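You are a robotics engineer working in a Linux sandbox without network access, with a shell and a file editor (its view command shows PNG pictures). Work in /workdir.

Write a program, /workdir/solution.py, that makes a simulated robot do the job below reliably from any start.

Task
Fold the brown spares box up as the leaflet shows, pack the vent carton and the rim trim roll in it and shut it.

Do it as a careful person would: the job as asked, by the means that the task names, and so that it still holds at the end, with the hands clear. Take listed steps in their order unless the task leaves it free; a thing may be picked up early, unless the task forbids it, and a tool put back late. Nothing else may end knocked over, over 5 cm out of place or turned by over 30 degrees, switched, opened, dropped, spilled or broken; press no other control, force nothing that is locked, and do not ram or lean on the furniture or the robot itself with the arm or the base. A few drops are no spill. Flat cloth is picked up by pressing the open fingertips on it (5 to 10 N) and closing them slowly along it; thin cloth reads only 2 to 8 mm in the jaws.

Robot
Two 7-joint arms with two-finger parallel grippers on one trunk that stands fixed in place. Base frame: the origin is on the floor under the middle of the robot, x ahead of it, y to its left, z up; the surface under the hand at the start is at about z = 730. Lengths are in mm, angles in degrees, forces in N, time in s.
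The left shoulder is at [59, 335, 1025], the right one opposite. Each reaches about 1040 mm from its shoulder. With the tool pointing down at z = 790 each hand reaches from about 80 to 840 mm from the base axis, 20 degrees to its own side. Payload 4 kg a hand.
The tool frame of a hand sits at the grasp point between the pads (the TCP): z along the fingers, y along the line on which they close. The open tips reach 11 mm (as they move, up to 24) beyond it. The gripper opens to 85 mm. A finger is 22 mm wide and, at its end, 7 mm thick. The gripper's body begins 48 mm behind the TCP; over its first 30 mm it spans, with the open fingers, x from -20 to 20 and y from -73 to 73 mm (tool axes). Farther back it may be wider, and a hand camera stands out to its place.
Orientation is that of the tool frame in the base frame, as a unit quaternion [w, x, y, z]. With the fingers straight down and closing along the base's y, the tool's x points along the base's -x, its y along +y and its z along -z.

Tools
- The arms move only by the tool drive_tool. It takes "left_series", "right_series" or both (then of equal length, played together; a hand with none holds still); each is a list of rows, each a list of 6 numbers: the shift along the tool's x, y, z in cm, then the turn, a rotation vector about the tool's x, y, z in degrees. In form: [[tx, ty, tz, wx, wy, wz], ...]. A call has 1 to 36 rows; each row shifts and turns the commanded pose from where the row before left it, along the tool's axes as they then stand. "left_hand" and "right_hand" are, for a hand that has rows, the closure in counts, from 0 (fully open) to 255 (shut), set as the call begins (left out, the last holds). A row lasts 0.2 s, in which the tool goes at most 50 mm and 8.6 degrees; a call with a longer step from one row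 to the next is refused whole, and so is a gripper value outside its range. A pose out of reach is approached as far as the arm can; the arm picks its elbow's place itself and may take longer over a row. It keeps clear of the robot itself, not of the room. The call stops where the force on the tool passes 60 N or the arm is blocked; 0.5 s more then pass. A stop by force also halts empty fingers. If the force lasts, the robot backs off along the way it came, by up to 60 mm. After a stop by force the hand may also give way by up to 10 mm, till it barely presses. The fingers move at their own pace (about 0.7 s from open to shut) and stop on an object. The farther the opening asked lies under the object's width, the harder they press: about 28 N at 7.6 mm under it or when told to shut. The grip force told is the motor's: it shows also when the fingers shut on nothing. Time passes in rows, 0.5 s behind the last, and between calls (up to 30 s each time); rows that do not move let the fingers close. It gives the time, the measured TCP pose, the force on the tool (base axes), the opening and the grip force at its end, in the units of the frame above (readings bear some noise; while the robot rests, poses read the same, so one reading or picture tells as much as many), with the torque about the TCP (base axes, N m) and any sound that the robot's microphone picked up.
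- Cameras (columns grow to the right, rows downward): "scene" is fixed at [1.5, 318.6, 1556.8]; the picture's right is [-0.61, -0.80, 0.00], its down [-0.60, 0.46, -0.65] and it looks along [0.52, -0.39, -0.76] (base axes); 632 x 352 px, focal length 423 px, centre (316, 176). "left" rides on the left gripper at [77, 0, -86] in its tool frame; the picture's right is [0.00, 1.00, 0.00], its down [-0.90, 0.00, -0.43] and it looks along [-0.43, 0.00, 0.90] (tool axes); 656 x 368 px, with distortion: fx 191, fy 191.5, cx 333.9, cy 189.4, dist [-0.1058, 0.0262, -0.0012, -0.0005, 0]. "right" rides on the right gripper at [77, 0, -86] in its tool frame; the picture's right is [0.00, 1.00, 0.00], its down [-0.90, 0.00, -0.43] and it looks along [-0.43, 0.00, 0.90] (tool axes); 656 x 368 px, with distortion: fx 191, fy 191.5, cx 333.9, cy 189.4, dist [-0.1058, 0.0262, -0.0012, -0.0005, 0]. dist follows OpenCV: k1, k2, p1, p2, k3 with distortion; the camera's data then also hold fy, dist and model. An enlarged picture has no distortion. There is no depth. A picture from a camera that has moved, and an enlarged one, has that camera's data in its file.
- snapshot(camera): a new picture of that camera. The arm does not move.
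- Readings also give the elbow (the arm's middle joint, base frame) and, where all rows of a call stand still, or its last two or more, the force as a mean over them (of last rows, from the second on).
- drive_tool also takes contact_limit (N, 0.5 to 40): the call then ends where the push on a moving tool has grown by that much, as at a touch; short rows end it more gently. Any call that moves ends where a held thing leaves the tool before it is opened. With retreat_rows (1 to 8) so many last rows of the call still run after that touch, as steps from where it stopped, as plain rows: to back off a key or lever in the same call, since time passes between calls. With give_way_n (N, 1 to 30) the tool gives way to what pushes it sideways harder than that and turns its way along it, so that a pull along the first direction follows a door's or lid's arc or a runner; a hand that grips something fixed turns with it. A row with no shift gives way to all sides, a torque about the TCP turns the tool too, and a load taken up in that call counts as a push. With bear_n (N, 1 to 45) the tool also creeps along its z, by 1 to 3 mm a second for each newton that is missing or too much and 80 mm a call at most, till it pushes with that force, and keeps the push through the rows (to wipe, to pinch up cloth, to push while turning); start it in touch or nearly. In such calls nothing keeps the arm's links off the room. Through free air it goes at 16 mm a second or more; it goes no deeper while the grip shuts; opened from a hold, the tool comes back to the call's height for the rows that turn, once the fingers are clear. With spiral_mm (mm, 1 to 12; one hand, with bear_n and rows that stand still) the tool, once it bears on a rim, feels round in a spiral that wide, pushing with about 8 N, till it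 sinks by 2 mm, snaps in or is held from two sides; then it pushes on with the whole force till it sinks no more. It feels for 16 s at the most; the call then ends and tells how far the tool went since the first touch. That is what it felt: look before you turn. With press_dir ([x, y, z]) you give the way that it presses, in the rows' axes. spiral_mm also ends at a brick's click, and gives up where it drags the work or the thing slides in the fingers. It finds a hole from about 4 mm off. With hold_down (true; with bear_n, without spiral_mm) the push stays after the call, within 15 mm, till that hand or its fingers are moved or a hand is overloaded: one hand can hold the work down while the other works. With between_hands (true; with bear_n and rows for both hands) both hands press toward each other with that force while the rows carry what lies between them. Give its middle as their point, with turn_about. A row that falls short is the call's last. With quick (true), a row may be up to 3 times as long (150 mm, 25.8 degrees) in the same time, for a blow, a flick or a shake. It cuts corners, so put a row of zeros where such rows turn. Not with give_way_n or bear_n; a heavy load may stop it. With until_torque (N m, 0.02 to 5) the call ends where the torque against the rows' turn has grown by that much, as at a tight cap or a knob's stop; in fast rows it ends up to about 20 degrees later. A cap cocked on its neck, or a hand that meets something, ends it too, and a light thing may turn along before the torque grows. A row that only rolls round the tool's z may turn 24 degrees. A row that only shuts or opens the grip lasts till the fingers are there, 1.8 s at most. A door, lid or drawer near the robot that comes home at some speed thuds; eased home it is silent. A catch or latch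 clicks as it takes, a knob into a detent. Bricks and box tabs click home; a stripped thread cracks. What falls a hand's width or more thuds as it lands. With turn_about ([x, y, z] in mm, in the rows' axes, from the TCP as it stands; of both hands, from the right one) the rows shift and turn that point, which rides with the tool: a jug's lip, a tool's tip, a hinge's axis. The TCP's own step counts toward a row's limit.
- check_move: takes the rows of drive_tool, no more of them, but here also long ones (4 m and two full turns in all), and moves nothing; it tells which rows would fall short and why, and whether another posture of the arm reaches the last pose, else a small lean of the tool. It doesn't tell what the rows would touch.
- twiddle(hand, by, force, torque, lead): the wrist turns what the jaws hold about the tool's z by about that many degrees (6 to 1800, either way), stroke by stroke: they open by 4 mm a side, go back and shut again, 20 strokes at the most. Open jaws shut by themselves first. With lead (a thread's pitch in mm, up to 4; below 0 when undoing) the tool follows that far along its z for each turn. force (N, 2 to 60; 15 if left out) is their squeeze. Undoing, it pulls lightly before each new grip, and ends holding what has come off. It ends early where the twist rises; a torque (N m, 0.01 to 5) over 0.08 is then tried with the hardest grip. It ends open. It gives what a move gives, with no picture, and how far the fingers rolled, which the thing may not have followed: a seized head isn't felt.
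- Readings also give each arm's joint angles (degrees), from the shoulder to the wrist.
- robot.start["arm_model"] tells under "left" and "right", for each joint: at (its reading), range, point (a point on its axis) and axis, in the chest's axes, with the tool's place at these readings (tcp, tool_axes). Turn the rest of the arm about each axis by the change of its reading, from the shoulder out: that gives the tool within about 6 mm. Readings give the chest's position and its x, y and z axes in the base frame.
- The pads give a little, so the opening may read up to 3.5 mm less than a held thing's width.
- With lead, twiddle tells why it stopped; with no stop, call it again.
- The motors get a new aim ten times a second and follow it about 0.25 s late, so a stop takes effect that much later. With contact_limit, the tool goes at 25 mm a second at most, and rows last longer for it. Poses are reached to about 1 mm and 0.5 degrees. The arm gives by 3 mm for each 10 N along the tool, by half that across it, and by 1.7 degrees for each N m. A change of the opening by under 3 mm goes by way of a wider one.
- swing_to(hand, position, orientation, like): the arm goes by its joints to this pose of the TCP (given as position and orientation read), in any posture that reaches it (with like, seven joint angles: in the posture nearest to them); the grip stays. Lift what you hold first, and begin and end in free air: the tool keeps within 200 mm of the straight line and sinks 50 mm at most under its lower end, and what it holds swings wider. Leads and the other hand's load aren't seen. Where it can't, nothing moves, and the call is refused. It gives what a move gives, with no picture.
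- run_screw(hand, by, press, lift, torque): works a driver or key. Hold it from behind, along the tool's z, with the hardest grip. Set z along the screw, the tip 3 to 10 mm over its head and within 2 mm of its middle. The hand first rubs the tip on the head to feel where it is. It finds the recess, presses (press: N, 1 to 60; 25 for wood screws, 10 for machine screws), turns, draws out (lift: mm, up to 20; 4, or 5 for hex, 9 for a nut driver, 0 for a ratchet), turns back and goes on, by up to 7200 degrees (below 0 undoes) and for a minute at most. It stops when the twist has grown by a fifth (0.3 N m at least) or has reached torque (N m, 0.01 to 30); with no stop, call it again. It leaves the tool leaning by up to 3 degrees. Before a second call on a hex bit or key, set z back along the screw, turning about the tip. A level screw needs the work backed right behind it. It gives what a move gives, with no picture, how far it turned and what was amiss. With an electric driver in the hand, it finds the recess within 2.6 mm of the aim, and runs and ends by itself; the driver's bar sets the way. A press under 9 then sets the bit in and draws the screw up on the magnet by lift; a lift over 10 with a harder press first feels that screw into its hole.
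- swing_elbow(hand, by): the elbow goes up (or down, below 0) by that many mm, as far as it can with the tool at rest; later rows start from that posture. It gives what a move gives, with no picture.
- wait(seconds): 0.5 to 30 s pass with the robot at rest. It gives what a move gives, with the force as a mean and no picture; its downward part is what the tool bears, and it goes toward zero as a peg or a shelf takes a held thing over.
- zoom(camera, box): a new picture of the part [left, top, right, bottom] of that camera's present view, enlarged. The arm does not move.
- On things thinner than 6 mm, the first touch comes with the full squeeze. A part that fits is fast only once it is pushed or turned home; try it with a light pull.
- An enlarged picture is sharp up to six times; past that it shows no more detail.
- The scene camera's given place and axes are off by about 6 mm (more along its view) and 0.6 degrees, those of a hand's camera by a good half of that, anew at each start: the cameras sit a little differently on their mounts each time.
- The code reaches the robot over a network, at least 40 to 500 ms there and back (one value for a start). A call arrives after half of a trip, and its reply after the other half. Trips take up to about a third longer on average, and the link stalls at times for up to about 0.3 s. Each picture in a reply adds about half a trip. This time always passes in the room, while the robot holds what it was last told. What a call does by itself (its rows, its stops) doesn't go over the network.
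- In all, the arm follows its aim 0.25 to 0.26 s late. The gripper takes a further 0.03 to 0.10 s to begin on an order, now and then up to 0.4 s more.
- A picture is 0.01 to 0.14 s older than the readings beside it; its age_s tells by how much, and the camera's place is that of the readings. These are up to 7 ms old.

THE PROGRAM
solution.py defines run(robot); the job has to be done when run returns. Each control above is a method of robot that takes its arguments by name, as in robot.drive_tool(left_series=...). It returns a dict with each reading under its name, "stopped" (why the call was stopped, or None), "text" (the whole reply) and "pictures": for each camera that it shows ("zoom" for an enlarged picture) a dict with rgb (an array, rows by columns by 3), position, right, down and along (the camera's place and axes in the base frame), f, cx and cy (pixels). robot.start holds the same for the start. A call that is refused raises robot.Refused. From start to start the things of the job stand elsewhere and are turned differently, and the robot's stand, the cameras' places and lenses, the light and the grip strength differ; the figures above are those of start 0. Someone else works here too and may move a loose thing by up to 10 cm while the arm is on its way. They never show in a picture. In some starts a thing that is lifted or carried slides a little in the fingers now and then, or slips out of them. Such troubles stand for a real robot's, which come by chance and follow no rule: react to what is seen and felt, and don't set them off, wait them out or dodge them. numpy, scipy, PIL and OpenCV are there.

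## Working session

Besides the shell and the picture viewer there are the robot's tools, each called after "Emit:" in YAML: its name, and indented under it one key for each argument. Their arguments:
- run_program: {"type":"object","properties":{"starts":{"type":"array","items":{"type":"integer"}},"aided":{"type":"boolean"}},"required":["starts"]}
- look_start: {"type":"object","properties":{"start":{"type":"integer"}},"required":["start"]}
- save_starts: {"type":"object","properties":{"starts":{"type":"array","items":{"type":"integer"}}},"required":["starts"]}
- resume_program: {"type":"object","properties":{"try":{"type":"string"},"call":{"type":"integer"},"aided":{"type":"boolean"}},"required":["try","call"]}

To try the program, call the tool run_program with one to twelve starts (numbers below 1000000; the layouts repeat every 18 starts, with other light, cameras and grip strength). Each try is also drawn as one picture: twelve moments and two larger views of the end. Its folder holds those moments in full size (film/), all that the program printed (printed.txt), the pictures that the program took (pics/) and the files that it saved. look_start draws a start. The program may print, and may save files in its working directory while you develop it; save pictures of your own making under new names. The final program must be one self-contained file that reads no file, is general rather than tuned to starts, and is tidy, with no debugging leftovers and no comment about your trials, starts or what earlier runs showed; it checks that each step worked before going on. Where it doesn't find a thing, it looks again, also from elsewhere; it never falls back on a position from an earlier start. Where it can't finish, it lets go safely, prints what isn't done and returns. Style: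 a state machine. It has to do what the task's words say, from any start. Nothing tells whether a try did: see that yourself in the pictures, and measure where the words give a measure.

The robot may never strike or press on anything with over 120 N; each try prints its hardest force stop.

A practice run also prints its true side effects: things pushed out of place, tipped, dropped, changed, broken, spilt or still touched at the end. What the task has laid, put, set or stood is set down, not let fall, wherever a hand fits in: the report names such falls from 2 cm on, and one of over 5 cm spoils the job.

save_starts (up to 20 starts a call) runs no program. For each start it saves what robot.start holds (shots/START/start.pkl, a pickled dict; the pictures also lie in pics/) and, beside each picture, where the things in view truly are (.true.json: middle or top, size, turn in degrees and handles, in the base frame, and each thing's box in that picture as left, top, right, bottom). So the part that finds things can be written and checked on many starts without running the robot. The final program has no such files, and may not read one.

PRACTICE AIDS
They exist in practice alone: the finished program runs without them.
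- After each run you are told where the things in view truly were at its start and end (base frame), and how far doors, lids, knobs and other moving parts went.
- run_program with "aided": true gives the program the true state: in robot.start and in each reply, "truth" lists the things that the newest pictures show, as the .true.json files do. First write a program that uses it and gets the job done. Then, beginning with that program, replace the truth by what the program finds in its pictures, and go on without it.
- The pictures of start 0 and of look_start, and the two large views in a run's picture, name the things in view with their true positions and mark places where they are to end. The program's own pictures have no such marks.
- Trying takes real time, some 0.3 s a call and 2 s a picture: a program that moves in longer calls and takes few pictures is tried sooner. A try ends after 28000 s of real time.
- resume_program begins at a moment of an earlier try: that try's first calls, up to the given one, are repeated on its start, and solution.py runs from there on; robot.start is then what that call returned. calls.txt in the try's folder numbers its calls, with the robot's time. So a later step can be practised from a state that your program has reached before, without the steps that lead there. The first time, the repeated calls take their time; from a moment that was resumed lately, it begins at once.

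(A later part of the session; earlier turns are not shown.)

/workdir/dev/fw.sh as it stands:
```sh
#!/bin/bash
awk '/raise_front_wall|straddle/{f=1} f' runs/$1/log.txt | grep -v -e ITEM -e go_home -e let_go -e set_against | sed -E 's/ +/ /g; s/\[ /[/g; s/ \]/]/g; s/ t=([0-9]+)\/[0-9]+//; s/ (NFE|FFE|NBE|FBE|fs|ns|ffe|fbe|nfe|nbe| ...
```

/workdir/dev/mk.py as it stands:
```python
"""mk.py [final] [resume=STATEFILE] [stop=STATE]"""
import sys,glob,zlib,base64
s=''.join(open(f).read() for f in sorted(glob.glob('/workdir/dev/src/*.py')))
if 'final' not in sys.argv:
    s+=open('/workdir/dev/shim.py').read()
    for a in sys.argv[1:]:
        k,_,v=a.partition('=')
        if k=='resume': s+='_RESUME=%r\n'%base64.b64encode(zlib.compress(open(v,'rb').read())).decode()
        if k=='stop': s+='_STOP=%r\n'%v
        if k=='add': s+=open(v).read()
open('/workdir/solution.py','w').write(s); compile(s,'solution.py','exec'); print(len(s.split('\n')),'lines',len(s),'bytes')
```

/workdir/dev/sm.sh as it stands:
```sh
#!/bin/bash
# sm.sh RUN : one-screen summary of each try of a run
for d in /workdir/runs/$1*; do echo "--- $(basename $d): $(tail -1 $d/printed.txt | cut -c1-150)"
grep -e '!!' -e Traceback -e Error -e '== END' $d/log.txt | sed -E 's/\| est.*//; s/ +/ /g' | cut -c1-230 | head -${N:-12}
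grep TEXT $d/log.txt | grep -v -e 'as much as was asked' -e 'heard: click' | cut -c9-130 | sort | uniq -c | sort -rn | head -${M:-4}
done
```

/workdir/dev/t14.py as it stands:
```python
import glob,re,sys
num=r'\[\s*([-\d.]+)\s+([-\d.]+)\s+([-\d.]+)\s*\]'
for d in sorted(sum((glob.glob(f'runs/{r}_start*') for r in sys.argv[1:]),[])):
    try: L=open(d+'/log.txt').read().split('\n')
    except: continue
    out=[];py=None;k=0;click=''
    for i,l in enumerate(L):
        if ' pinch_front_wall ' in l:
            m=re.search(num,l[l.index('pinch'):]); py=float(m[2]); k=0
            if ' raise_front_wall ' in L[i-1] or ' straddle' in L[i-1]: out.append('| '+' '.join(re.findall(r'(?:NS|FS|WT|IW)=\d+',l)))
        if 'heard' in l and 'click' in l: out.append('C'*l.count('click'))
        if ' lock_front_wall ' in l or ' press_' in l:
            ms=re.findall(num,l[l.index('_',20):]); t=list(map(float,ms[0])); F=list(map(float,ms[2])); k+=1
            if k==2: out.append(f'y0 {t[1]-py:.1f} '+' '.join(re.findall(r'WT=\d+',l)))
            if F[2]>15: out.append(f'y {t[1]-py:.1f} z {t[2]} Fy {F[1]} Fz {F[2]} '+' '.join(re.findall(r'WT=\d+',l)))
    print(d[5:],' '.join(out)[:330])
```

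Emit:
resume_program:
  try: "058_start57"
  call: 285
  aided: true

```text
start 57: the program ran to its end; ended at 541 s after 36 calls; force stops 0; side effects: none; picture: runs/061_start57/film.png
truly, at the start (base frame, mm): brown spares box middle [407.0, -40.0, 731.0], turned 164.0 degrees; vent carton middle [268.0, 222.0, 744.0], turned -85.0 degrees; brown spares box inside top [406.0, -41.0, 733.0], turned 164.0 degrees; rim trim roll middle [452.0, 286.0, 740.0], turned -134.0 degrees; brown spares box left back ear middle [492.0, -172.0, 731.0], turned to 0.0 degrees (shut 90.0, open 0.0); spares box leaflet middle [709.0, -102.0, 863.0], turned -99.0 degrees; brown spares box left side middle [521.0, -73.0, 731.0], turned to 0.0 degrees (shut 90.0, open 0.0); brown spares box left lid wing middle [455.0, -268.0, 731.0], turned to 0.0 degrees (shut 90.0, open 0.0); brown spares box back wall middle [378.0, -140.0, 731.0], turned to -0.0 degrees (shut 90.0, open 0.0); brown spares box lid middle [351.0, -235.0, 731.0], turned to 0.0 degrees (shut 90.0, open 0.0); brown spares box left front ear middle [551.0, 30.0, 731.0], turned to -0.0 degrees (shut 90.0, open 0.0); brown spares box front wall middle [436.0, 61.0, 731.0], turned to -0.0 degrees (shut 90.0, open 0.0); brown spares box inner wall middle [450.0, 110.0, 731.0], turned to 0.0 degrees (shut 90.0, open 0.0); brown spares box wall top middle [443.0, 86.0, 731.0], turned to -0.0 degrees (shut 90.0, open 0.0); brown spares box lid flap middle [324.0, -326.0, 731.0], turned to 0.0 degrees (shut 90.0, open 0.0); brown spares box right back ear middle [264.0, -106.0, 731.0], turned to 0.0 degrees (shut 90.0, open 0.0)
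truly, at the end (base frame, mm): brown spares box middle [397.0, 69.0, 732.0], turned -179.0 degrees; vent carton middle [328.0, 307.0, 744.0], turned -173.0 degrees; brown spares box inside top [397.0, 67.0, 733.0], turned -179.0 degrees; rim trim roll middle [538.0, 290.0, 740.0], turned -134.0 degrees; brown spares box wall top middle [396.0, 148.0, 777.0], turned to 89.0 degrees (shut 90.0, open 0.0); brown spares box front wall middle [396.0, 151.0, 754.0], turned to 89.3 degrees (shut 90.0, open 0.0); brown spares box inner wall middle [396.0, 144.0, 755.0], turned to 90.1 degrees (shut 90.0, open 0.0); brown spares box left back ear middle [469.0, -12.0, 754.0], turned to 82.9 degrees (shut 90.0, open 0.0); brown spares box right front ear middle [328.0, 147.0, 754.0], turned to 89.6 degrees (shut 90.0, open 0.0); brown spares box right back ear middle [326.0, -13.0, 754.0], turned to 83.4 degrees (shut 90.0, open 0.0); brown spares box lid middle [399.0, -134.0, 731.0], turned to 0.0 degrees (shut 90.0, open 0.0); brown spares box back wall middle [398.0, -35.0, 732.0], turned to -0.0 degrees (shut 90.0, open 0.0); brown spares box left lid wing middle [508.0, -136.0, 732.0], turned to 0.5 degrees (shut 90.0, open 0.0); brown spares box left side middle [494.0, 70.0, 754.0], turned to 89.1 degrees (shut 90.0, open 0.0); brown spares box right lid wing middle [290.0, -138.0, 732.0], turned to 0.4 degrees (shut 90.0, open 0.0); brown spares box lid flap middle [400.0, -229.0, 732.0], turned to 0.4 degrees (shut 90.0, open 0.0)
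truly, parts that move: brown spares box left back ear turns from 90 (shut) to 0 (open) degrees: 0 at the start, 0 to 83.6 on the way, 82.9 at the end; brown spares box left side turns from 90 (shut) to 0 (open) degrees: 0 at the start, 0 to 89.1 on the way, 89.1 at the end; brown spares box left lid wing turns from 90 (shut) to 0 (open) degrees: 0 at the start, 0 to 0.6 on the way, 0.5 at the end; brown spares box back wall turns from 90 (shut) to 0 (open) degrees: -0 at the start, -2.3 to 2.1 on the way, -0 at the end; brown spares box lid turns from 90 (shut) to 0 (open) degrees: 0 at the start, -1.4 to 2.5 on the way, 0 at the end; brown spares box left front ear turns from 90 (shut) to 0 (open) degrees: -0 at the start, -0 to 98.8 on the way, 89.6 at the end; brown spares box front wall turns from 90 (shut) to 0 (open) degrees: -0 at the start, -0.1 to 91.5 on the way, 89.3 at the end; brown spares box inner wall turns from 90 (shut) to 0 (open) degrees: 0 at the start, 0 to 121.6 on the way, 90.1 at the end
Not done: fold the far wing, fold the near wing, fold the flap, raise the back wall, pack the vent carton, pack the rim trim roll, shut the lid
```

```bash
cd /workdir; python3 dev/t14.py 060 061; dev/sm.sh 060; dev/sm.sh 061
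```

```text
060_start63 | NS=90 FS=90 WT=98 IW=25 y0 -1.5 WT=71 CC y -2.3 z 47.0 Fy -10.1 Fz 37.3 WT=81
061_start57 | NS=88 FS=88 WT=39 IW=96 y0 -2.0 WT=59 y -1.4 z 50.7 Fy -7.5 Fz 37.9 WT=61 CC
--- 060_start63: Not done: fold the far wing, fold the near wing, fold the flap, raise the back wall, pack the vent carton, pack the rim trim roll, shut the lid
== END [44] t=327/376 ['fold the far wing', 'fold the near wing', 'fold the flap', 'raise the back wall', 'pack the vent carton', 'pack the rim trim roll', 'shut the lid'] NS=90 FS=90? NFE=90? FFE=90 NBE=84 FBE=83 FW=89 WT=94 IW=8
      1 stopped in row 5 (right hand): the held thing left the tool; the commanded pose is now the measured one
--- 061_start57: Not done: fold the far wing, fold the near wing, fold the flap, raise the back wall, pack the vent carton, pack the rim trim roll, shut the lid
== END [36] t=541/280 ['fold the far wing', 'fold the near wing', 'fold the flap', 'raise the back wall', 'pack the vent carton', 'pack the rim trim roll', 'shut the lid'] NS=89? FS=89 NFE=90 FFE=90 NBE=83 FBE=83 FW=89 WT=89 IW=90
```

```bash
cd /workdir; python3 dev/mk.py
```

```text
1739 lines 87792 bytes
```

Emit:
run_program:
  starts: [61,64,65,66,67,68,69,70,75,78,81,73]
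  aided: true

```text
start 61: the program ran to its end; ended at 613 s after 348 calls; force stops 0; side effects: none; picture: runs/062_start61/film.png
truly, at the start (base frame, mm): brown spares box middle [531.0, -73.0, 731.0], turned -168.0 degrees; vent carton middle [512.0, 183.0, 744.0], turned 72.0 degrees; brown spares box inside top [531.0, -75.0, 733.0], turned -168.0 degrees; rim trim roll middle [609.0, 172.0, 740.0], turned -107.0 degrees; brown spares box inner wall middle [500.0, 79.0, 731.0], turned to 0.0 degrees (shut 90.0, open 0.0); brown spares box back wall middle [552.0, -175.0, 731.0], turned to -0.0 degrees (shut 90.0, open 0.0); brown spares box wall top middle [505.0, 54.0, 731.0], turned to -0.0 degrees (shut 90.0, open 0.0); brown spares box right back ear middle [436.0, -199.0, 731.0], turned to 0.0 degrees (shut 90.0, open 0.0); brown spares box lid middle [572.0, -272.0, 731.0], turned to 0.0 degrees (shut 90.0, open 0.0); brown spares box right lid wing middle [466.0, -297.0, 731.0], turned to 0.0 degrees (shut 90.0, open 0.0); brown spares box front wall middle [510.0, 29.0, 731.0], turned to -0.0 degrees (shut 90.0, open 0.0); brown spares box right side middle [414.0, -97.0, 731.0], turned to 0.0 degrees (shut 90.0, open 0.0); brown spares box left front ear middle [626.0, 55.0, 731.0], turned to -0.0 degrees (shut 90.0, open 0.0); brown spares box left back ear middle [669.0, -151.0, 731.0], turned to 0.0 degrees (shut 90.0, open 0.0); brown spares box right front ear middle [393.0, 7.0, 731.0], turned to -0.0 degrees (shut 90.0, open 0.0); brown spares box left lid wing middle [680.0, -253.0, 731.0], turned to 0.0 degrees (shut 90.0, open 0.0)
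truly, at the end (base frame, mm): brown spares box inside top [476.0, -97.0, 733.0], turned 180.0 degrees; brown spares box wall top middle [477.0, -17.0, 776.0], turned to 93.8 degrees (shut 90.0, open 0.0); brown spares box front wall middle [477.0, -14.0, 754.0], turned to 89.4 degrees (shut 90.0, open 0.0); brown spares box inner wall middle [477.0, -21.0, 754.0], turned to 85.2 degrees (shut 90.0, open 0.0); brown spares box lid flap middle [477.0, -25.0, 754.0], turned to 85.3 degrees (shut 90.0, open 0.0); brown spares box back wall middle [476.0, -178.0, 754.0], turned to 87.3 degrees (shut 90.0, open 0.0); brown spares box lid middle [476.0, -103.0, 774.0], turned to 94.2 degrees (shut 90.0, open 0.0); brown spares box left side middle [573.0, -96.0, 754.0], turned to 89.7 degrees (shut 90.0, open 0.0); brown spares box right lid wing middle [386.0, -100.0, 757.0], turned to 94.3 degrees (shut 90.0, open 0.0); brown spares box right side middle [380.0, -95.0, 754.0], turned to 89.7 degrees (shut 90.0, open 0.0); spares box leaflet middle [808.0, -180.0, 863.0], turned -84.0 degrees
truly, parts that move: brown spares box inner wall turns from 90 (shut) to 0 (open) degrees: 0 at the start, 0 to 109.4 on the way, 85.2 at the end; brown spares box back wall turns from 90 (shut) to 0 (open) degrees: -0 at the start, -1.7 to 90.6 on the way, 87.3 at the end; brown spares box wall top turns from 90 (shut) to 0 (open) degrees: -0 at the start, -0 to 97.7 on the way, 93.8 at the end; brown spares box right back ear turns from 90 (shut) to 0 (open) degrees: 0 at the start, -24.7 to 168 on the way, 89.4 at the end; brown spares box lid turns from 90 (shut) to 0 (open) degrees: 0 at the start, -0.9 to 94.2 on the way, 94.2 at the end; brown spares box right lid wing turns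 from 90 (shut) to 0 (open) degrees: 0 at the start, 0 to 169.2 on the way, 94.3 at the end; brown spares box front wall turns from 90 (shut) to 0 (open) degrees: -0 at the start, -0.1 to 91.2 on the way, 89.4 at the end; brown spares box right side turns from 90 (shut) to 0 (open) degrees: 0 at the start, 0 to 144.9 on the way, 89.7 at the end
fold the far side: the things are not where the work needs them
The box is packed and shut.

start 64: the program ran to its end; ended at 692 s after 352 calls; force stops 0; side effects: none; picture: runs/062_start64/film.png
truly, at the start (base frame, mm): brown spares box middle [561.0, -154.0, 731.0], turned 170.0 degrees; vent carton middle [424.0, 91.0, 744.0], turned -164.0 degrees; brown spares box inside top [560.0, -156.0, 733.0], turned 170.0 degrees; rim trim roll middle [709.0, 74.0, 740.0], turned -76.0 degrees; brown spares box back wall middle [542.0, -257.0, 731.0], turned to -0.0 degrees (shut 90.0, open 0.0); brown spares box lid middle [525.0, -354.0, 731.0], turned to 0.0 degrees (shut 90.0, open 0.0); brown spares box left back ear middle [660.0, -277.0, 731.0], turned to 0.0 degrees (shut 90.0, open 0.0); brown spares box left lid wing middle [632.0, -376.0, 731.0], turned to 0.0 degrees (shut 90.0, open 0.0); brown spares box right back ear middle [425.0, -235.0, 731.0], turned to 0.0 degrees (shut 90.0, open 0.0); brown spares box right lid wing middle [417.0, -338.0, 731.0], turned to 0.0 degrees (shut 90.0, open 0.0); brown spares box inner wall middle [588.0, -1.0, 731.0], turned to 0.0 degrees (shut 90.0, open 0.0); brown spares box lid flap middle [509.0, -447.0, 731.0], turned to 0.0 degrees (shut 90.0, open 0.0); brown spares box wall top middle [583.0, -26.0, 731.0], turned to -0.0 degrees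 (shut 90.0, open 0.0); brown spares box left side middle [678.0, -175.0, 731.0], turned to 0.0 degrees (shut 90.0, open 0.0); brown spares box right front ear middle [462.0, -28.0, 731.0], turned to -0.0 degrees (shut 90.0, open 0.0); brown spares box front wall middle [579.0, -51.0, 731.0], turned to -0.0 degrees (shut 90.0, open 0.0)
truly, at the end (base frame, mm): brown spares box inside top [502.0, -136.0, 733.0], turned -180.0 degrees; brown spares box wall top middle [502.0, -56.0, 776.0], turned to 93.0 degrees (shut 90.0, open 0.0); brown spares box front wall middle [502.0, -53.0, 754.0], turned to 89.4 degrees (shut 90.0, open 0.0); brown spares box lid flap middle [502.0, -64.0, 756.0], turned to 85.9 degrees (shut 90.0, open 0.0); brown spares box inner wall middle [502.0, -60.0, 754.0], turned to 86.1 degrees (shut 90.0, open 0.0); brown spares box back wall middle [502.0, -217.0, 754.0], turned to 87.3 degrees (shut 90.0, open 0.0); brown spares box lid middle [502.0, -142.0, 775.0], turned to 93.6 degrees (shut 90.0, open 0.0); brown spares box left side middle [599.0, -134.0, 754.0], turned to 89.8 degrees (shut 90.0, open 0.0); brown spares box right lid wing middle [412.0, -139.0, 758.0], turned to 96.8 degrees (shut 90.0, open 0.0); brown spares box right side middle [406.0, -135.0, 754.0], turned to 89.7 degrees (shut 90.0, open 0.0); spares box leaflet middle [839.0, -221.0, 863.0], turned -86.0 degrees
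truly, parts that move: brown spares box back wall turns from 90 (shut) to 0 (open) degrees: -0 at the start, -2 to 90.6 on the way, 87.3 at the end; brown spares box lid turns from 90 (shut) to 0 (open) degrees: 0 at the start, -1.2 to 93.6 on the way, 93.6 at the end; brown spares box left back ear turns from 90 (shut) to 0 (open) degrees: 0 at the start, -27.9 to 166.8 on the way, 89.4 at the end; brown spares box left lid wing turns from 90 (shut) to 0 (open) degrees: 0 at the start, 0 to 172 on the way, 97.8 at the end; brown spares box right back ear turns from 90 (shut) to 0 (open) degrees: 0 at the start, -27.2 to 169.7 on the way, 89.4 at the end; brown spares box right lid wing turns from 90 (shut) to 0 (open) degrees: 0 at the start, 0 to 170.7 on the way, 96.8 at the end; brown spares box inner wall turns from 90 (shut) to 0 (open) degrees: 0 at the start, 0 to 109.6 on the way, 86.1 at the end; brown spares box lid flap turns from 90 (shut) to 0 (open) degrees: 0 at the start, 0 to 106.7 on the way, 85.9 at the end
fold the far side: the things are not where the work needs them
The box is packed and shut.

start 65: the program ran to its end; ended at 756 s after 352 calls; force stops 0; side effects: none; picture: runs/062_start65/film.png
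truly, at the start (base frame, mm): brown spares box middle [594.0, -95.0, 731.0], turned 157.0 degrees; vent carton middle [453.0, 147.0, 744.0], turned -36.0 degrees; brown spares box inside top [593.0, -96.0, 733.0], turned 157.0 degrees; rim trim roll middle [727.0, 183.0, 740.0], turned -45.0 degrees; brown spares box right front ear middle [525.0, 50.0, 731.0], turned to -0.0 degrees (shut 90.0, open 0.0); brown spares box right back ear middle [444.0, -144.0, 731.0], turned to 0.0 degrees (shut 90.0, open 0.0); brown spares box inner wall middle [654.0, 49.0, 731.0], turned to 0.0 degrees (shut 90.0, open 0.0); brown spares box right lid wing middle [413.0, -243.0, 731.0], turned to 0.0 degrees (shut 90.0, open 0.0); brown spares box wall top middle [644.0, 25.0, 731.0], turned to -0.0 degrees (shut 90.0, open 0.0); brown spares box right side middle [484.0, -49.0, 731.0], turned to 0.0 degrees (shut 90.0, open 0.0); brown spares box front wall middle [634.0, 1.0, 731.0], turned to -0.0 degrees (shut 90.0, open 0.0); brown spares box back wall middle [553.0, -191.0, 731.0], turned to -0.0 degrees (shut 90.0, open 0.0); brown spares box lid middle [515.0, -282.0, 731.0], turned to 0.0 degrees (shut 90.0, open 0.0); brown spares box lid flap middle [478.0, -369.0, 731.0], turned to 0.0 degrees (shut 90.0, open 0.0); brown spares box left back ear middle [663.0, -236.0, 731.0], turned to 0.0 degrees (shut 90.0, open 0.0); brown spares box left lid wing middle [615.0, -327.0, 731.0], turned to 0.0 degrees (shut 90.0, open 0.0)
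truly, at the end (base frame, mm): brown spares box inside top [529.0, -110.0, 733.0], turned 179.0 degrees; brown spares box wall top middle [530.0, -30.0, 776.0], turned to 93.8 degrees (shut 90.0, open 0.0); brown spares box front wall middle [530.0, -27.0, 754.0], turned to 89.4 degrees (shut 90.0, open 0.0); brown spares box inner wall middle [530.0, -34.0, 754.0], turned to 85.3 degrees (shut 90.0, open 0.0); brown spares box lid flap middle [530.0, -38.0, 755.0], turned to 85.7 degrees (shut 90.0, open 0.0); brown spares box back wall middle [528.0, -191.0, 754.0], turned to 87.3 degrees (shut 90.0, open 0.0); brown spares box lid middle [529.0, -115.0, 775.0], turned to 93.9 degrees (shut 90.0, open 0.0); brown spares box left side middle [626.0, -109.0, 754.0], turned to 89.7 degrees (shut 90.0, open 0.0); brown spares box right lid wing middle [439.0, -112.0, 758.0], turned to 96.8 degrees (shut 90.0, open 0.0); brown spares box right side middle [432.0, -107.0, 754.0], turned to 89.7 degrees (shut 90.0, open 0.0); spares box leaflet middle [892.0, -158.0, 863.0], turned -95.0 degrees
truly, parts that move: brown spares box right front ear turns from 90 (shut) to 0 (open) degrees: -0 at the start, -27.7 to 168.8 on the way, 89.6 at the end; brown spares box right back ear turns from 90 (shut) to 0 (open) degrees: 0 at the start, -27.7 to 168.2 on the way, 89.4 at the end; brown spares box inner wall turns from 90 (shut) to 0 (open) degrees: 0 at the start, 0 to 109.1 on the way, 85.3 at the end; brown spares box right lid wing turns from 90 (shut) to 0 (open) degrees: 0 at the start, 0 to 170.7 on the way, 96.8 at the end; brown spares box wall top turns from 90 (shut) to 0 (open) degrees: -0 at the start, -0 to 98.4 on the way, 93.8 at the end; brown spares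 box right side turns from 90 (shut) to 0 (open) degrees: 0 at the start, 0 to 145.9 on the way, 89.7 at the end; brown spares box front wall turns from 90 (shut) to 0 (open) degrees: -0 at the start, -0.1 to 91.6 on the way, 89.4 at the end; brown spares box back wall turns from 90 (shut) to 0 (open) degrees: -0 at the start, -1.4 to 90.6 on the way, 87.3 at the end
fold the far side: the things are not where the work needs them
The box is packed and shut.

start 66: the program ran to its end; ended at 644 s after 368 calls; force stops 0; side effects: none; picture: runs/062_start66/film.png
truly, at the start (base frame, mm): brown spares box middle [549.0, -30.0, 731.0], turned 173.0 degrees; vent carton middle [403.0, 155.0, 744.0], turned 8.0 degrees; brown spares box inside top [549.0, -32.0, 733.0], turned 173.0 degrees; rim trim roll middle [479.0, 242.0, 740.0], turned 171.0 degrees; brown spares box lid middle [524.0, -232.0, 731.0], turned to 0.0 degrees (shut 90.0, open 0.0); brown spares box back wall middle [536.0, -134.0, 731.0], turned to -0.0 degrees (shut 90.0, open 0.0); brown spares box right lid wing middle [416.0, -222.0, 731.0], turned to 0.0 degrees (shut 90.0, open 0.0); brown spares box right back ear middle [418.0, -119.0, 731.0], turned to 0.0 degrees (shut 90.0, open 0.0); brown spares box left lid wing middle [632.0, -248.0, 731.0], turned to 0.0 degrees (shut 90.0, open 0.0); brown spares box lid flap middle [513.0, -326.0, 731.0], turned to 0.0 degrees (shut 90.0, open 0.0); brown spares box left back ear middle [654.0, -148.0, 731.0], turned to 0.0 degrees (shut 90.0, open 0.0); brown spares box right side middle [431.0, -16.0, 731.0], turned to 0.0 degrees (shut 90.0, open 0.0); brown spares box left side middle [667.0, -45.0, 731.0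], turned to 0.0 degrees (shut 90.0, open 0.0); brown spares box inner wall middle [568.0, 124.0, 731.0], turned to 0.0 degrees (shut 90.0, open 0.0); brown spares box right front ear middle [444.0, 90.0, 731.0], turned to -0.0 degrees (shut 90.0, open 0.0); brown spares box wall top middle [565.0, 99.0, 731.0], turned to -0.0 degrees (shut 90.0, open 0.0)
truly, at the end (base frame, mm): brown spares box inside top [542.0, -85.0, 733.0], turned 180.0 degrees; brown spares box wall top middle [542.0, -4.0, 776.0], turned to 93.6 degrees (shut 90.0, open 0.0); brown spares box front wall middle [542.0, -1.0, 754.0], turned to 89.4 degrees (shut 90.0, open 0.0); brown spares box inner wall middle [542.0, -8.0, 754.0], turned to 85.5 degrees (shut 90.0, open 0.0); brown spares box lid flap middle [542.0, -13.0, 754.0], turned to 85.4 degrees (shut 90.0, open 0.0); brown spares box back wall middle [542.0, -166.0, 754.0], turned to 87.3 degrees (shut 90.0, open 0.0); brown spares box lid middle [542.0, -90.0, 774.0], turned to 94.2 degrees (shut 90.0, open 0.0); brown spares box left side middle [639.0, -83.0, 754.0], turned to 89.8 degrees (shut 90.0, open 0.0); brown spares box right lid wing middle [452.0, -87.0, 757.0], turned to 95.0 degrees (shut 90.0, open 0.0); brown spares box right side middle [446.0, -83.0, 754.0], turned to 89.7 degrees (shut 90.0, open 0.0); spares box leaflet middle [854.0, -44.0, 863.0], turned -94.0 degrees
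truly, parts that move: brown spares box lid turns from 90 (shut) to 0 (open) degrees: 0 at the start, -0.4 to 94.2 on the way, 94.2 at the end; brown spares box back wall turns from 90 (shut) to 0 (open) degrees: -0 at the start, -1.4 to 90.6 on the way, 87.3 at the end; brown spares box right lid wing turns from 90 (shut) to 0 (open) degrees: 0 at the start, 0 to 169.3 on the way, 95 at the end; brown spares box right back ear turns from 90 (shut) to 0 (open) degrees: 0 at the start, -27 to 167.9 on the way, 89.4 at the end; brown spares box left lid wing turns from 90 (shut) to 0 (open) degrees: 0 at the start, 0 to 170.8 on the way, 95.6 at the end; brown spares box lid flap turns from 90 (shut) to 0 (open) degrees: 0 at the start, 0 to 107.2 on the way, 85.4 at the end; brown spares box left back ear turns from 90 (shut) to 0 (open) degrees: 0 at the start, -27.9 to 168.1 on the way, 89.4 at the end; brown spares box right side turns from 90 (shut) to 0 (open) degrees: 0 at the start, 0 to 145.7 on the way, 89.7 at the end
fold the far side: the things are not where the work needs them
pack the vent carton: stopped in row 1 (left hand): the held thing left the tool; the commanded pose is now the measured one
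The box is packed and shut.

start 67: the program ran to its end; ended at 774 s after 354 calls; force stops 0; side effects: none; picture: runs/062_start67/film.png
truly, at the start (base frame, mm): brown spares box middle [420.0, -3.0, 731.0], turned -150.0 degrees; vent carton middle [373.0, 298.0, 744.0], turned -118.0 degrees; brown spares box inside top [421.0, -4.0, 733.0], turned -150.0 degrees; rim trim roll middle [576.0, 188.0, 740.0], turned -156.0 degrees; brown spares box back wall middle [472.0, -94.0, 731.0], turned to -0.0 degrees (shut 90.0, open 0.0); brown spares box lid middle [521.0, -180.0, 731.0], turned to 0.0 degrees (shut 90.0, open 0.0); spares box leaflet middle [750.0, -85.0, 863.0], turned -85.0 degrees; brown spares box left lid wing middle [617.0, -128.0, 731.0], turned to 0.0 degrees (shut 90.0, open 0.0); brown spares box left back ear middle [575.0, -34.0, 731.0], turned to 0.0 degrees (shut 90.0, open 0.0); brown spares box lid flap middle [568.0, -262.0, 731.0], turned to 0.0 degrees (shut 90.0, open 0.0); brown spares box right lid wing middle [427.0, -236.0, 731.0], turned to 0.0 degrees (shut 90.0, open 0.0); brown spares box right back ear middle [368.0, -152.0, 731.0], turned to 0.0 degrees (shut 90.0, open 0.0); brown spares box left side middle [524.0, 56.0, 731.0], turned to 0.0 degrees (shut 90.0, open 0.0); brown spares box right side middle [317.0, -62.0, 731.0], turned to 0.0 degrees (shut 90.0, open 0.0); brown spares box front wall middle [369.0, 88.0, 731.0], turned to -0.0 degrees (shut 90.0, open 0.0); brown spares box left front ear middle [471.0, 149.0, 731.0], turned to -0.0 degrees (shut 90.0, open 0.0)
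truly, at the end (base frame, mm): brown spares box middle [426.0, 0.0, 731.0], turned -178.0 degrees; brown spares box inside top [426.0, -2.0, 733.0], turned -178.0 degrees; brown spares box wall top middle [424.0, 79.0, 776.0], turned to 93.8 degrees (shut 90.0, open 0.0); brown spares box front wall middle [424.0, 82.0, 754.0], turned to 89.4 degrees (shut 90.0, open 0.0); brown spares box inner wall middle [424.0, 75.0, 754.0], turned to 85.3 degrees (shut 90.0, open 0.0); brown spares box lid flap middle [424.0, 70.0, 754.0], turned to 85.2 degrees (shut 90.0, open 0.0); brown spares box back wall middle [429.0, -82.0, 754.0], turned to 87.3 degrees (shut 90.0, open 0.0); brown spares box lid middle [427.0, -7.0, 774.0], turned to 94.3 degrees (shut 90.0, open 0.0); brown spares box left side middle [523.0, 3.0, 754.0], turned to 89.9 degrees (shut 90.0, open 0.0); brown spares box right lid wing middle [337.0, -7.0, 757.0], turned to 97.2 degrees (shut 90.0, open 0.0); brown spares box right side middle [330.0, -3.0, 754.0], turned to 89.9 degrees (shut 90.0, open 0.0); spares box leaflet middle [750.0, -85.0, 863.0], turned -85.0 degrees
truly, parts that move: brown spares box back wall turns from 90 (shut) to 0 (open) degrees: -0 at the start, -1.9 to 90.6 on the way, 87.3 at the end; brown spares box lid turns from 90 (shut) to 0 (open) degrees: 0 at the start, -0.9 to 94.3 on the way, 94.3 at the end; brown spares box left lid wing turns from 90 (shut) to 0 (open) degrees: 0 at the start, 0 to 172 on the way, 97.6 at the end; brown spares box left back ear turns from 90 (shut) to 0 (open) degrees: 0 at the start, -27.9 to 171 on the way, 89.4 at the end; brown spares box lid flap turns from 90 (shut) to 0 (open) degrees: 0 at the start, 0 to 110.9 on the way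, 85.2 at the end; brown spares box right lid wing turns from 90 (shut) to 0 (open) degrees: 0 at the start, 0 to 171.2 on the way, 97.2 at the end; brown spares box right back ear turns from 90 (shut) to 0 (open) degrees: 0 at the start, -27.9 to 167.1 on the way, 89.4 at the end; brown spares box left side turns from 90 (shut) to 0 (open) degrees: 0 at the start, 0 to 146.4 on the way, 89.9 at the end
fold the far side: the things are not where the work needs them
The box is packed and shut.

start 68: the program ran to its end; ended at 787 s after 352 calls; force stops 0; side effects: none; picture: runs/062_start68/film.png
truly, at the start (base frame, mm): brown spares box middle [420.0, -48.0, 731.0], turned -153.0 degrees; vent carton middle [434.0, 329.0, 744.0], turned 114.0 degrees; brown spares box inside top [421.0, -49.0, 733.0], turned -153.0 degrees; rim trim roll middle [395.0, 219.0, 740.0], turned -126.0 degrees; brown spares box back wall middle [467.0, -141.0, 731.0], turned to -0.0 degrees (shut 90.0, open 0.0); brown spares box left back ear middle [573.0, -87.0, 731.0], turned to 0.0 degrees (shut 90.0, open 0.0); brown spares box left side middle [526.0, 6.0, 731.0], turned to 0.0 degrees (shut 90.0, open 0.0); brown spares box right back ear middle [360.0, -194.0, 731.0], turned to 0.0 degrees (shut 90.0, open 0.0); brown spares box right side middle [313.0, -101.0, 731.0], turned to 0.0 degrees (shut 90.0, open 0.0); brown spares box lid middle [511.0, -230.0, 731.0], turned to 0.0 degrees (shut 90.0, open 0.0); brown spares box front wall middle [373.0, 45.0, 731.0], turned to -0.0 degrees (shut 90.0, open 0.0); brown spares box wall top middle [361.0, 68.0, 731.0], turned to -0.0 degrees (shut 90.0, open 0.0); brown spares box left lid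 wing middle [610.0, -183.0, 731.0], turned to 0.0 degrees (shut 90.0, open 0.0); brown spares box left front ear middle [478.0, 101.0, 731.0], turned to -0.0 degrees (shut 90.0, open 0.0); brown spares box right lid wing middle [415.0, -281.0, 731.0], turned to 0.0 degrees (shut 90.0, open 0.0); brown spares box right front ear middle [266.0, -6.0, 731.0], turned to -0.0 degrees (shut 90.0, open 0.0)
truly, at the end (base frame, mm): brown spares box inside top [450.0, -190.0, 733.0], turned -179.0 degrees; brown spares box wall top middle [449.0, -110.0, 776.0], turned to 93.3 degrees (shut 90.0, open 0.0); brown spares box front wall middle [449.0, -107.0, 754.0], turned to 89.4 degrees (shut 90.0, open 0.0); brown spares box inner wall middle [449.0, -114.0, 754.0], turned to 85.8 degrees (shut 90.0, open 0.0); brown spares box lid flap middle [449.0, -118.0, 755.0], turned to 85.6 degrees (shut 90.0, open 0.0); brown spares box back wall middle [452.0, -271.0, 754.0], turned to 87.3 degrees (shut 90.0, open 0.0); brown spares box lid middle [451.0, -196.0, 775.0], turned to 93.9 degrees (shut 90.0, open 0.0); brown spares box left side middle [547.0, -187.0, 754.0], turned to 89.6 degrees (shut 90.0, open 0.0); brown spares box right lid wing middle [361.0, -194.0, 758.0], turned to 98.2 degrees (shut 90.0, open 0.0); brown spares box right side middle [354.0, -190.0, 754.0], turned to 89.6 degrees (shut 90.0, open 0.0); spares box leaflet middle [757.0, -122.0, 863.0], turned -84.0 degrees
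truly, parts that move: brown spares box back wall turns from 90 (shut) to 0 (open) degrees: -0 at the start, -1.9 to 90.6 on the way, 87.3 at the end; brown spares box left back ear turns from 90 (shut) to 0 (open) degrees: 0 at the start, -27.9 to 166.8 on the way, 89.4 at the end; brown spares box left side turns from 90 (shut) to 0 (open) degrees: 0 at the start, 0 to 146.6 on the way, 89.6 at the end; brown spares box right back ear turns from 90 (shut) to 0 (open) degrees: 0 at the start, -27.9 to 170.2 on the way, 89.4 at the end; brown spares box right side turns from 90 (shut) to 0 (open) degrees: 0 at the start, 0 to 146.3 on the way, 89.6 at the end; brown spares box lid turns from 90 (shut) to 0 (open) degrees: 0 at the start, -0.2 to 93.9 on the way, 93.9 at the end; brown spares box front wall turns from 90 (shut) to 0 (open) degrees: -0 at the start, -0.1 to 91.6 on the way, 89.4 at the end; brown spares box wall top turns from 90 (shut) to 0 (open) degrees: -0 at the start, -0 to 97.9 on the way, 93.3 at the end
fold the far side: the things are not where the work needs them
The box is packed and shut.

start 69: the program ran to its end; ended at 646 s after 349 calls; force stops 0; side effects: none; picture: runs/062_start69/film.png
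truly, at the start (base frame, mm): brown spares box middle [441.0, -223.0, 731.0], turned -174.0 degrees; vent carton middle [338.0, 181.0, 744.0], turned -58.0 degrees; brown spares box inside top [441.0, -224.0, 733.0], turned -174.0 degrees; rim trim roll middle [475.0, 92.0, 740.0], turned 98.0 degrees; brown spares box left side middle [559.0, -210.0, 731.0], turned to 0.0 degrees (shut 90.0, open 0.0); brown spares box left back ear middle [570.0, -313.0, 731.0], turned to 0.0 degrees (shut 90.0, open 0.0); brown spares box back wall middle [452.0, -326.0, 731.0], turned to -0.0 degrees (shut 90.0, open 0.0); brown spares box left front ear middle [547.0, -103.0, 731.0], turned to -0.0 degrees (shut 90.0, open 0.0); brown spares box front wall middle [429.0, -119.0, 731.0], turned to -0.0 degrees (shut 90.0, open 0.0); brown spares box wall top middle [426.0, -93.0, 731.0], turned to -0.0 degrees (shut 90.0, open 0.0); brown spares box left lid wing middle [572.0, -416.0, 731.0], turned to 0.0 degrees (shut 90.0, open 0.0); brown spares box inner wall middle [423.0, -68.0, 731.0], turned to 0.0 degrees (shut 90.0, open 0.0); spares box leaflet middle [799.0, -240.0, 863.0], turned -90.0 degrees; brown spares box lid middle [463.0, -425.0, 731.0], turned to 0.0 degrees (shut 90.0, open 0.0); brown spares box right side middle [322.0, -236.0, 731.0], turned to 0.0 degrees (shut 90.0, open 0.0); brown spares box right back ear middle [334.0, -339.0, 731.0], turned to 0.0 degrees (shut 90.0, open 0.0)
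truly, at the end (base frame, mm): brown spares box inside top [460.0, -177.0, 733.0], turned -178.0 degrees; brown spares box wall top middle [458.0, -97.0, 776.0], turned to 93.4 degrees (shut 90.0, open 0.0); brown spares box front wall middle [458.0, -94.0, 754.0], turned to 89.4 degrees (shut 90.0, open 0.0); brown spares box inner wall middle [458.0, -101.0, 754.0], turned to 85.7 degrees (shut 90.0, open 0.0); brown spares box lid flap middle [458.0, -105.0, 755.0], turned to 85.5 degrees (shut 90.0, open 0.0); brown spares box back wall middle [462.0, -258.0, 754.0], turned to 87.3 degrees (shut 90.0, open 0.0); brown spares box lid middle [460.0, -182.0, 775.0], turned to 94.1 degrees (shut 90.0, open 0.0); brown spares box left side middle [556.0, -173.0, 754.0], turned to 89.6 degrees (shut 90.0, open 0.0); brown spares box right lid wing middle [370.0, -182.0, 757.0], turned to 96.7 degrees (shut 90.0, open 0.0); brown spares box right side middle [363.0, -178.0, 754.0], turned to 89.6 degrees (shut 90.0, open 0.0); spares box leaflet middle [799.0, -240.0, 863.0], turned -90.0 degrees
truly, parts that move: brown spares box left side turns from 90 (shut) to 0 (open) degrees: 0 at the start, 0 to 146.5 on the way, 89.6 at the end; brown spares box left back ear turns from 90 (shut) to 0 (open) degrees: 0 at the start, -27.9 to 167.6 on the way, 89.4 at the end; brown spares box back wall turns from 90 (shut) to 0 (open) degrees: -0 at the start, -1.7 to 90.6 on the way, 87.3 at the end; brown spares box left front ear turns from 90 (shut) to 0 (open) degrees: -0 at the start, -27.9 to 169.1 on the way, 89.6 at the end; brown spares box front wall turns from 90 (shut) to 0 (open) degrees: -0 at the start, -0.1 to 91.3 on the way, 89.4 at the end; brown spares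 box wall top turns from 90 (shut) to 0 (open) degrees: -0 at the start, -0 to 97.8 on the way, 93.4 at the end; brown spares box left lid wing turns from 90 (shut) to 0 (open) degrees: 0 at the start, 0 to 172 on the way, 97.1 at the end; brown spares box inner wall turns from 90 (shut) to 0 (open) degrees: 0 at the start, 0 to 109.3 on the way, 85.7 at the end
fold the far side: the things are not where the work needs them
The box is packed and shut.

start 70: the program ran to its end; ended at 703 s after 355 calls; force stops 0; side effects: none; picture: runs/062_start70/film.png
truly, at the start (base frame, mm): brown spares box middle [506.0, -81.0, 731.0], turned 171.0 degrees; vent carton middle [434.0, 290.0, 744.0], turned 63.0 degrees; brown spares box inside top [506.0, -82.0, 733.0], turned 171.0 degrees; rim trim roll middle [593.0, 163.0, 740.0], turned -92.0 degrees; brown spares box back wall middle [489.0, -184.0, 731.0], turned to -0.0 degrees (shut 90.0, open 0.0); brown spares box left back ear middle [607.0, -202.0, 731.0], turned to 0.0 degrees (shut 90.0, open 0.0); brown spares box left side middle [624.0, -100.0, 731.0], turned to 0.0 degrees (shut 90.0, open 0.0); brown spares box lid middle [473.0, -281.0, 731.0], turned to 0.0 degrees (shut 90.0, open 0.0); brown spares box right back ear middle [372.0, -164.0, 731.0], turned to 0.0 degrees (shut 90.0, open 0.0); brown spares box left lid wing middle [581.0, -302.0, 731.0], turned to 0.0 degrees (shut 90.0, open 0.0); brown spares box right side middle [389.0, -62.0, 731.0], turned to 0.0 degrees (shut 90.0, open 0.0); brown spares box front wall middle [523.0, 22.0, 731.0], turned to -0.0 degrees (shut 90.0, open 0.0); brown spares box right lid wing middle [365.0, -267.0, 731.0],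 turned to 0.0 degrees (shut 90.0, open 0.0); brown spares box left front ear middle [641.0, 5.0, 731.0], turned to -0.0 degrees (shut 90.0, open 0.0); brown spares box wall top middle [527.0, 48.0, 731.0], turned to -0.0 degrees (shut 90.0, open 0.0); spares box leaflet middle [805.0, -155.0, 863.0], turned -92.0 degrees
truly, at the end (base frame, mm): brown spares box inside top [491.0, -88.0, 733.0], turned -180.0 degrees; brown spares box wall top middle [491.0, -8.0, 776.0], turned to 93.8 degrees (shut 90.0, open 0.0); brown spares box front wall middle [491.0, -5.0, 754.0], turned to 89.4 degrees (shut 90.0, open 0.0); brown spares box inner wall middle [491.0, -12.0, 754.0], turned to 85.3 degrees (shut 90.0, open 0.0); brown spares box lid flap middle [491.0, -17.0, 754.0], turned to 85.4 degrees (shut 90.0, open 0.0); brown spares box back wall middle [491.0, -169.0, 754.0], turned to 87.3 degrees (shut 90.0, open 0.0); brown spares box lid middle [491.0, -94.0, 774.0], turned to 94.1 degrees (shut 90.0, open 0.0); brown spares box left side middle [588.0, -86.0, 754.0], turned to 89.7 degrees (shut 90.0, open 0.0); brown spares box right lid wing middle [402.0, -92.0, 757.0], turned to 97.8 degrees (shut 90.0, open 0.0); brown spares box right side middle [395.0, -87.0, 754.0], turned to 89.7 degrees (shut 90.0, open 0.0); spares box leaflet middle [805.0, -155.0, 863.0], turned -92.0 degrees
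truly, parts that move: brown spares box back wall turns from 90 (shut) to 0 (open) degrees: -0 at the start, -1.8 to 90.6 on the way, 87.3 at the end; brown spares box left back ear turns from 90 (shut) to 0 (open) degrees: 0 at the start, -27.9 to 170.2 on the way, 89.4 at the end; brown spares box left side turns from 90 (shut) to 0 (open) degrees: 0 at the start, 0 to 146.3 on the way, 89.7 at the end; brown spares box lid turns from 90 (shut) to 0 (open) degrees: 0 at the start, -0.2 to 94.2 on the way, 94.1 at the end; brown spares box right back ear turns from 90 (shut) to 0 (open) degrees: 0 at the start, -27.9 to 167.4 on the way, 89.4 at the end; brown spares box left lid wing turns from 90 (shut) to 0 (open) degrees: 0 at the start, 0 to 172 on the way, 98 at the end; brown spares box right side turns from 90 (shut) to 0 (open) degrees: 0 at the start, 0 to 146.4 on the way, 89.7 at the end; brown spares box front wall turns from 90 (shut) to 0 (open) degrees: -0 at the start, -0.1 to 91.2 on the way, 89.4 at the end
fold the far side: the things are not where the work needs them
The box is packed and shut.

start 75: the program ran to its end; ended at 792 s after 418 calls; force stops 0; side effects: none; picture: runs/062_start75/film.png
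truly, at the start (base frame, mm): brown spares box middle [407.0, -40.0, 731.0], turned 164.0 degrees; vent carton middle [268.0, 222.0, 744.0], turned -85.0 degrees; brown spares box inside top [406.0, -41.0, 733.0], turned 164.0 degrees; rim trim roll middle [453.0, 286.0, 740.0], turned -134.0 degrees; spares box leaflet middle [709.0, -102.0, 863.0], turned -99.0 degrees; brown spares box left side middle [521.0, -73.0, 731.0], turned to 0.0 degrees (shut 90.0, open 0.0); brown spares box left back ear middle [492.0, -172.0, 731.0], turned to 0.0 degrees (shut 90.0, open 0.0); brown spares box left front ear middle [551.0, 30.0, 731.0], turned to -0.0 degrees (shut 90.0, open 0.0); brown spares box back wall middle [378.0, -140.0, 731.0], turned to -0.0 degrees (shut 90.0, open 0.0); brown spares box front wall middle [436.0, 60.0, 731.0], turned to -0.0 degrees (shut 90.0, open 0.0); brown spares box left lid wing middle [455.0, -268.0, 731.0], turned to 0.0 degrees (shut 90.0, open 0.0); brown spares box wall top middle [443.0, 85.0, 731.0], turned to -0.0 degrees (shut 90.0, open 0.0); brown spares box inner wall middle [450.0, 110.0, 731.0], turned to 0.0 degrees (shut 90.0, open 0.0); brown spares box lid middle [351.0, -235.0, 731.0], turned to 0.0 degrees (shut 90.0, open 0.0); brown spares box right side middle [292.0, -7.0, 731.0], turned to 0.0 degrees (shut 90.0, open 0.0); brown spares box right back ear middle [264.0, -106.0, 731.0], turned to 0.0 degrees (shut 90.0, open 0.0)
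truly, at the end (base frame, mm): brown spares box inside top [396.0, 28.0, 733.0], turned -174.0 degrees; brown spares box wall top middle [387.0, 107.0, 776.0], turned to 94.3 degrees (shut 90.0, open 0.0); brown spares box front wall middle [387.0, 111.0, 754.0], turned to 89.4 degrees (shut 90.0, open 0.0); brown spares box inner wall middle [388.0, 104.0, 754.0], turned to 84.7 degrees (shut 90.0, open 0.0); brown spares box lid flap middle [388.0, 99.0, 755.0], turned to 85.5 degrees (shut 90.0, open 0.0); brown spares box back wall middle [404.0, -53.0, 754.0], turned to 87.3 degrees (shut 90.0, open 0.0); brown spares box lid middle [396.0, 22.0, 775.0], turned to 94.0 degrees (shut 90.0, open 0.0); brown spares box left side middle [491.0, 39.0, 754.0], turned to 89.8 degrees (shut 90.0, open 0.0); brown spares box right lid wing middle [307.0, 15.0, 757.0], turned to 97.6 degrees (shut 90.0, open 0.0); brown spares box right side middle [299.0, 19.0, 754.0], turned to 89.8 degrees (shut 90.0, open 0.0); spares box leaflet middle [709.0, -102.0, 863.0], turned -99.0 degrees
truly, parts that move: brown spares box left side turns from 90 (shut) to 0 (open) degrees: 0 at the start, 0 to 146.4 on the way, 89.8 at the end; brown spares box left back ear turns from 90 (shut) to 0 (open) degrees: 0 at the start, -27.9 to 167.7 on the way, 89.4 at the end; brown spares box left front ear turns from 90 (shut) to 0 (open) degrees: -0 at the start, -27.9 to 167.4 on the way, 89.6 at the end; brown spares box back wall turns from 90 (shut) to 0 (open) degrees: -0 at the start, -1.8 to 90.6 on the way, 87.3 at the end; brown spares box front wall turns from 90 (shut) to 0 (open) degrees: -0 at the start, -0.1 to 91.6 on the way, 89.4 at the end; brown spares box left lid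 wing turns from 90 (shut) to 0 (open) degrees: 0 at the start, 0 to 171.6 on the way, 97.3 at the end; brown spares box wall top turns from 90 (shut) to 0 (open) degrees: -0 at the start, -0 to 97.8 on the way, 94.3 at the end; brown spares box inner wall turns from 90 (shut) to 0 (open) degrees: 0 at the start, 0 to 109.9 on the way, 84.7 at the end
fold the far side: the things are not where the work needs them
pack the vent carton: stopped in row 11 (left hand): the held thing left the tool; the commanded pose is now the measured one
pack the vent carton: the vent carton is not between the fingers
The box is packed and shut.

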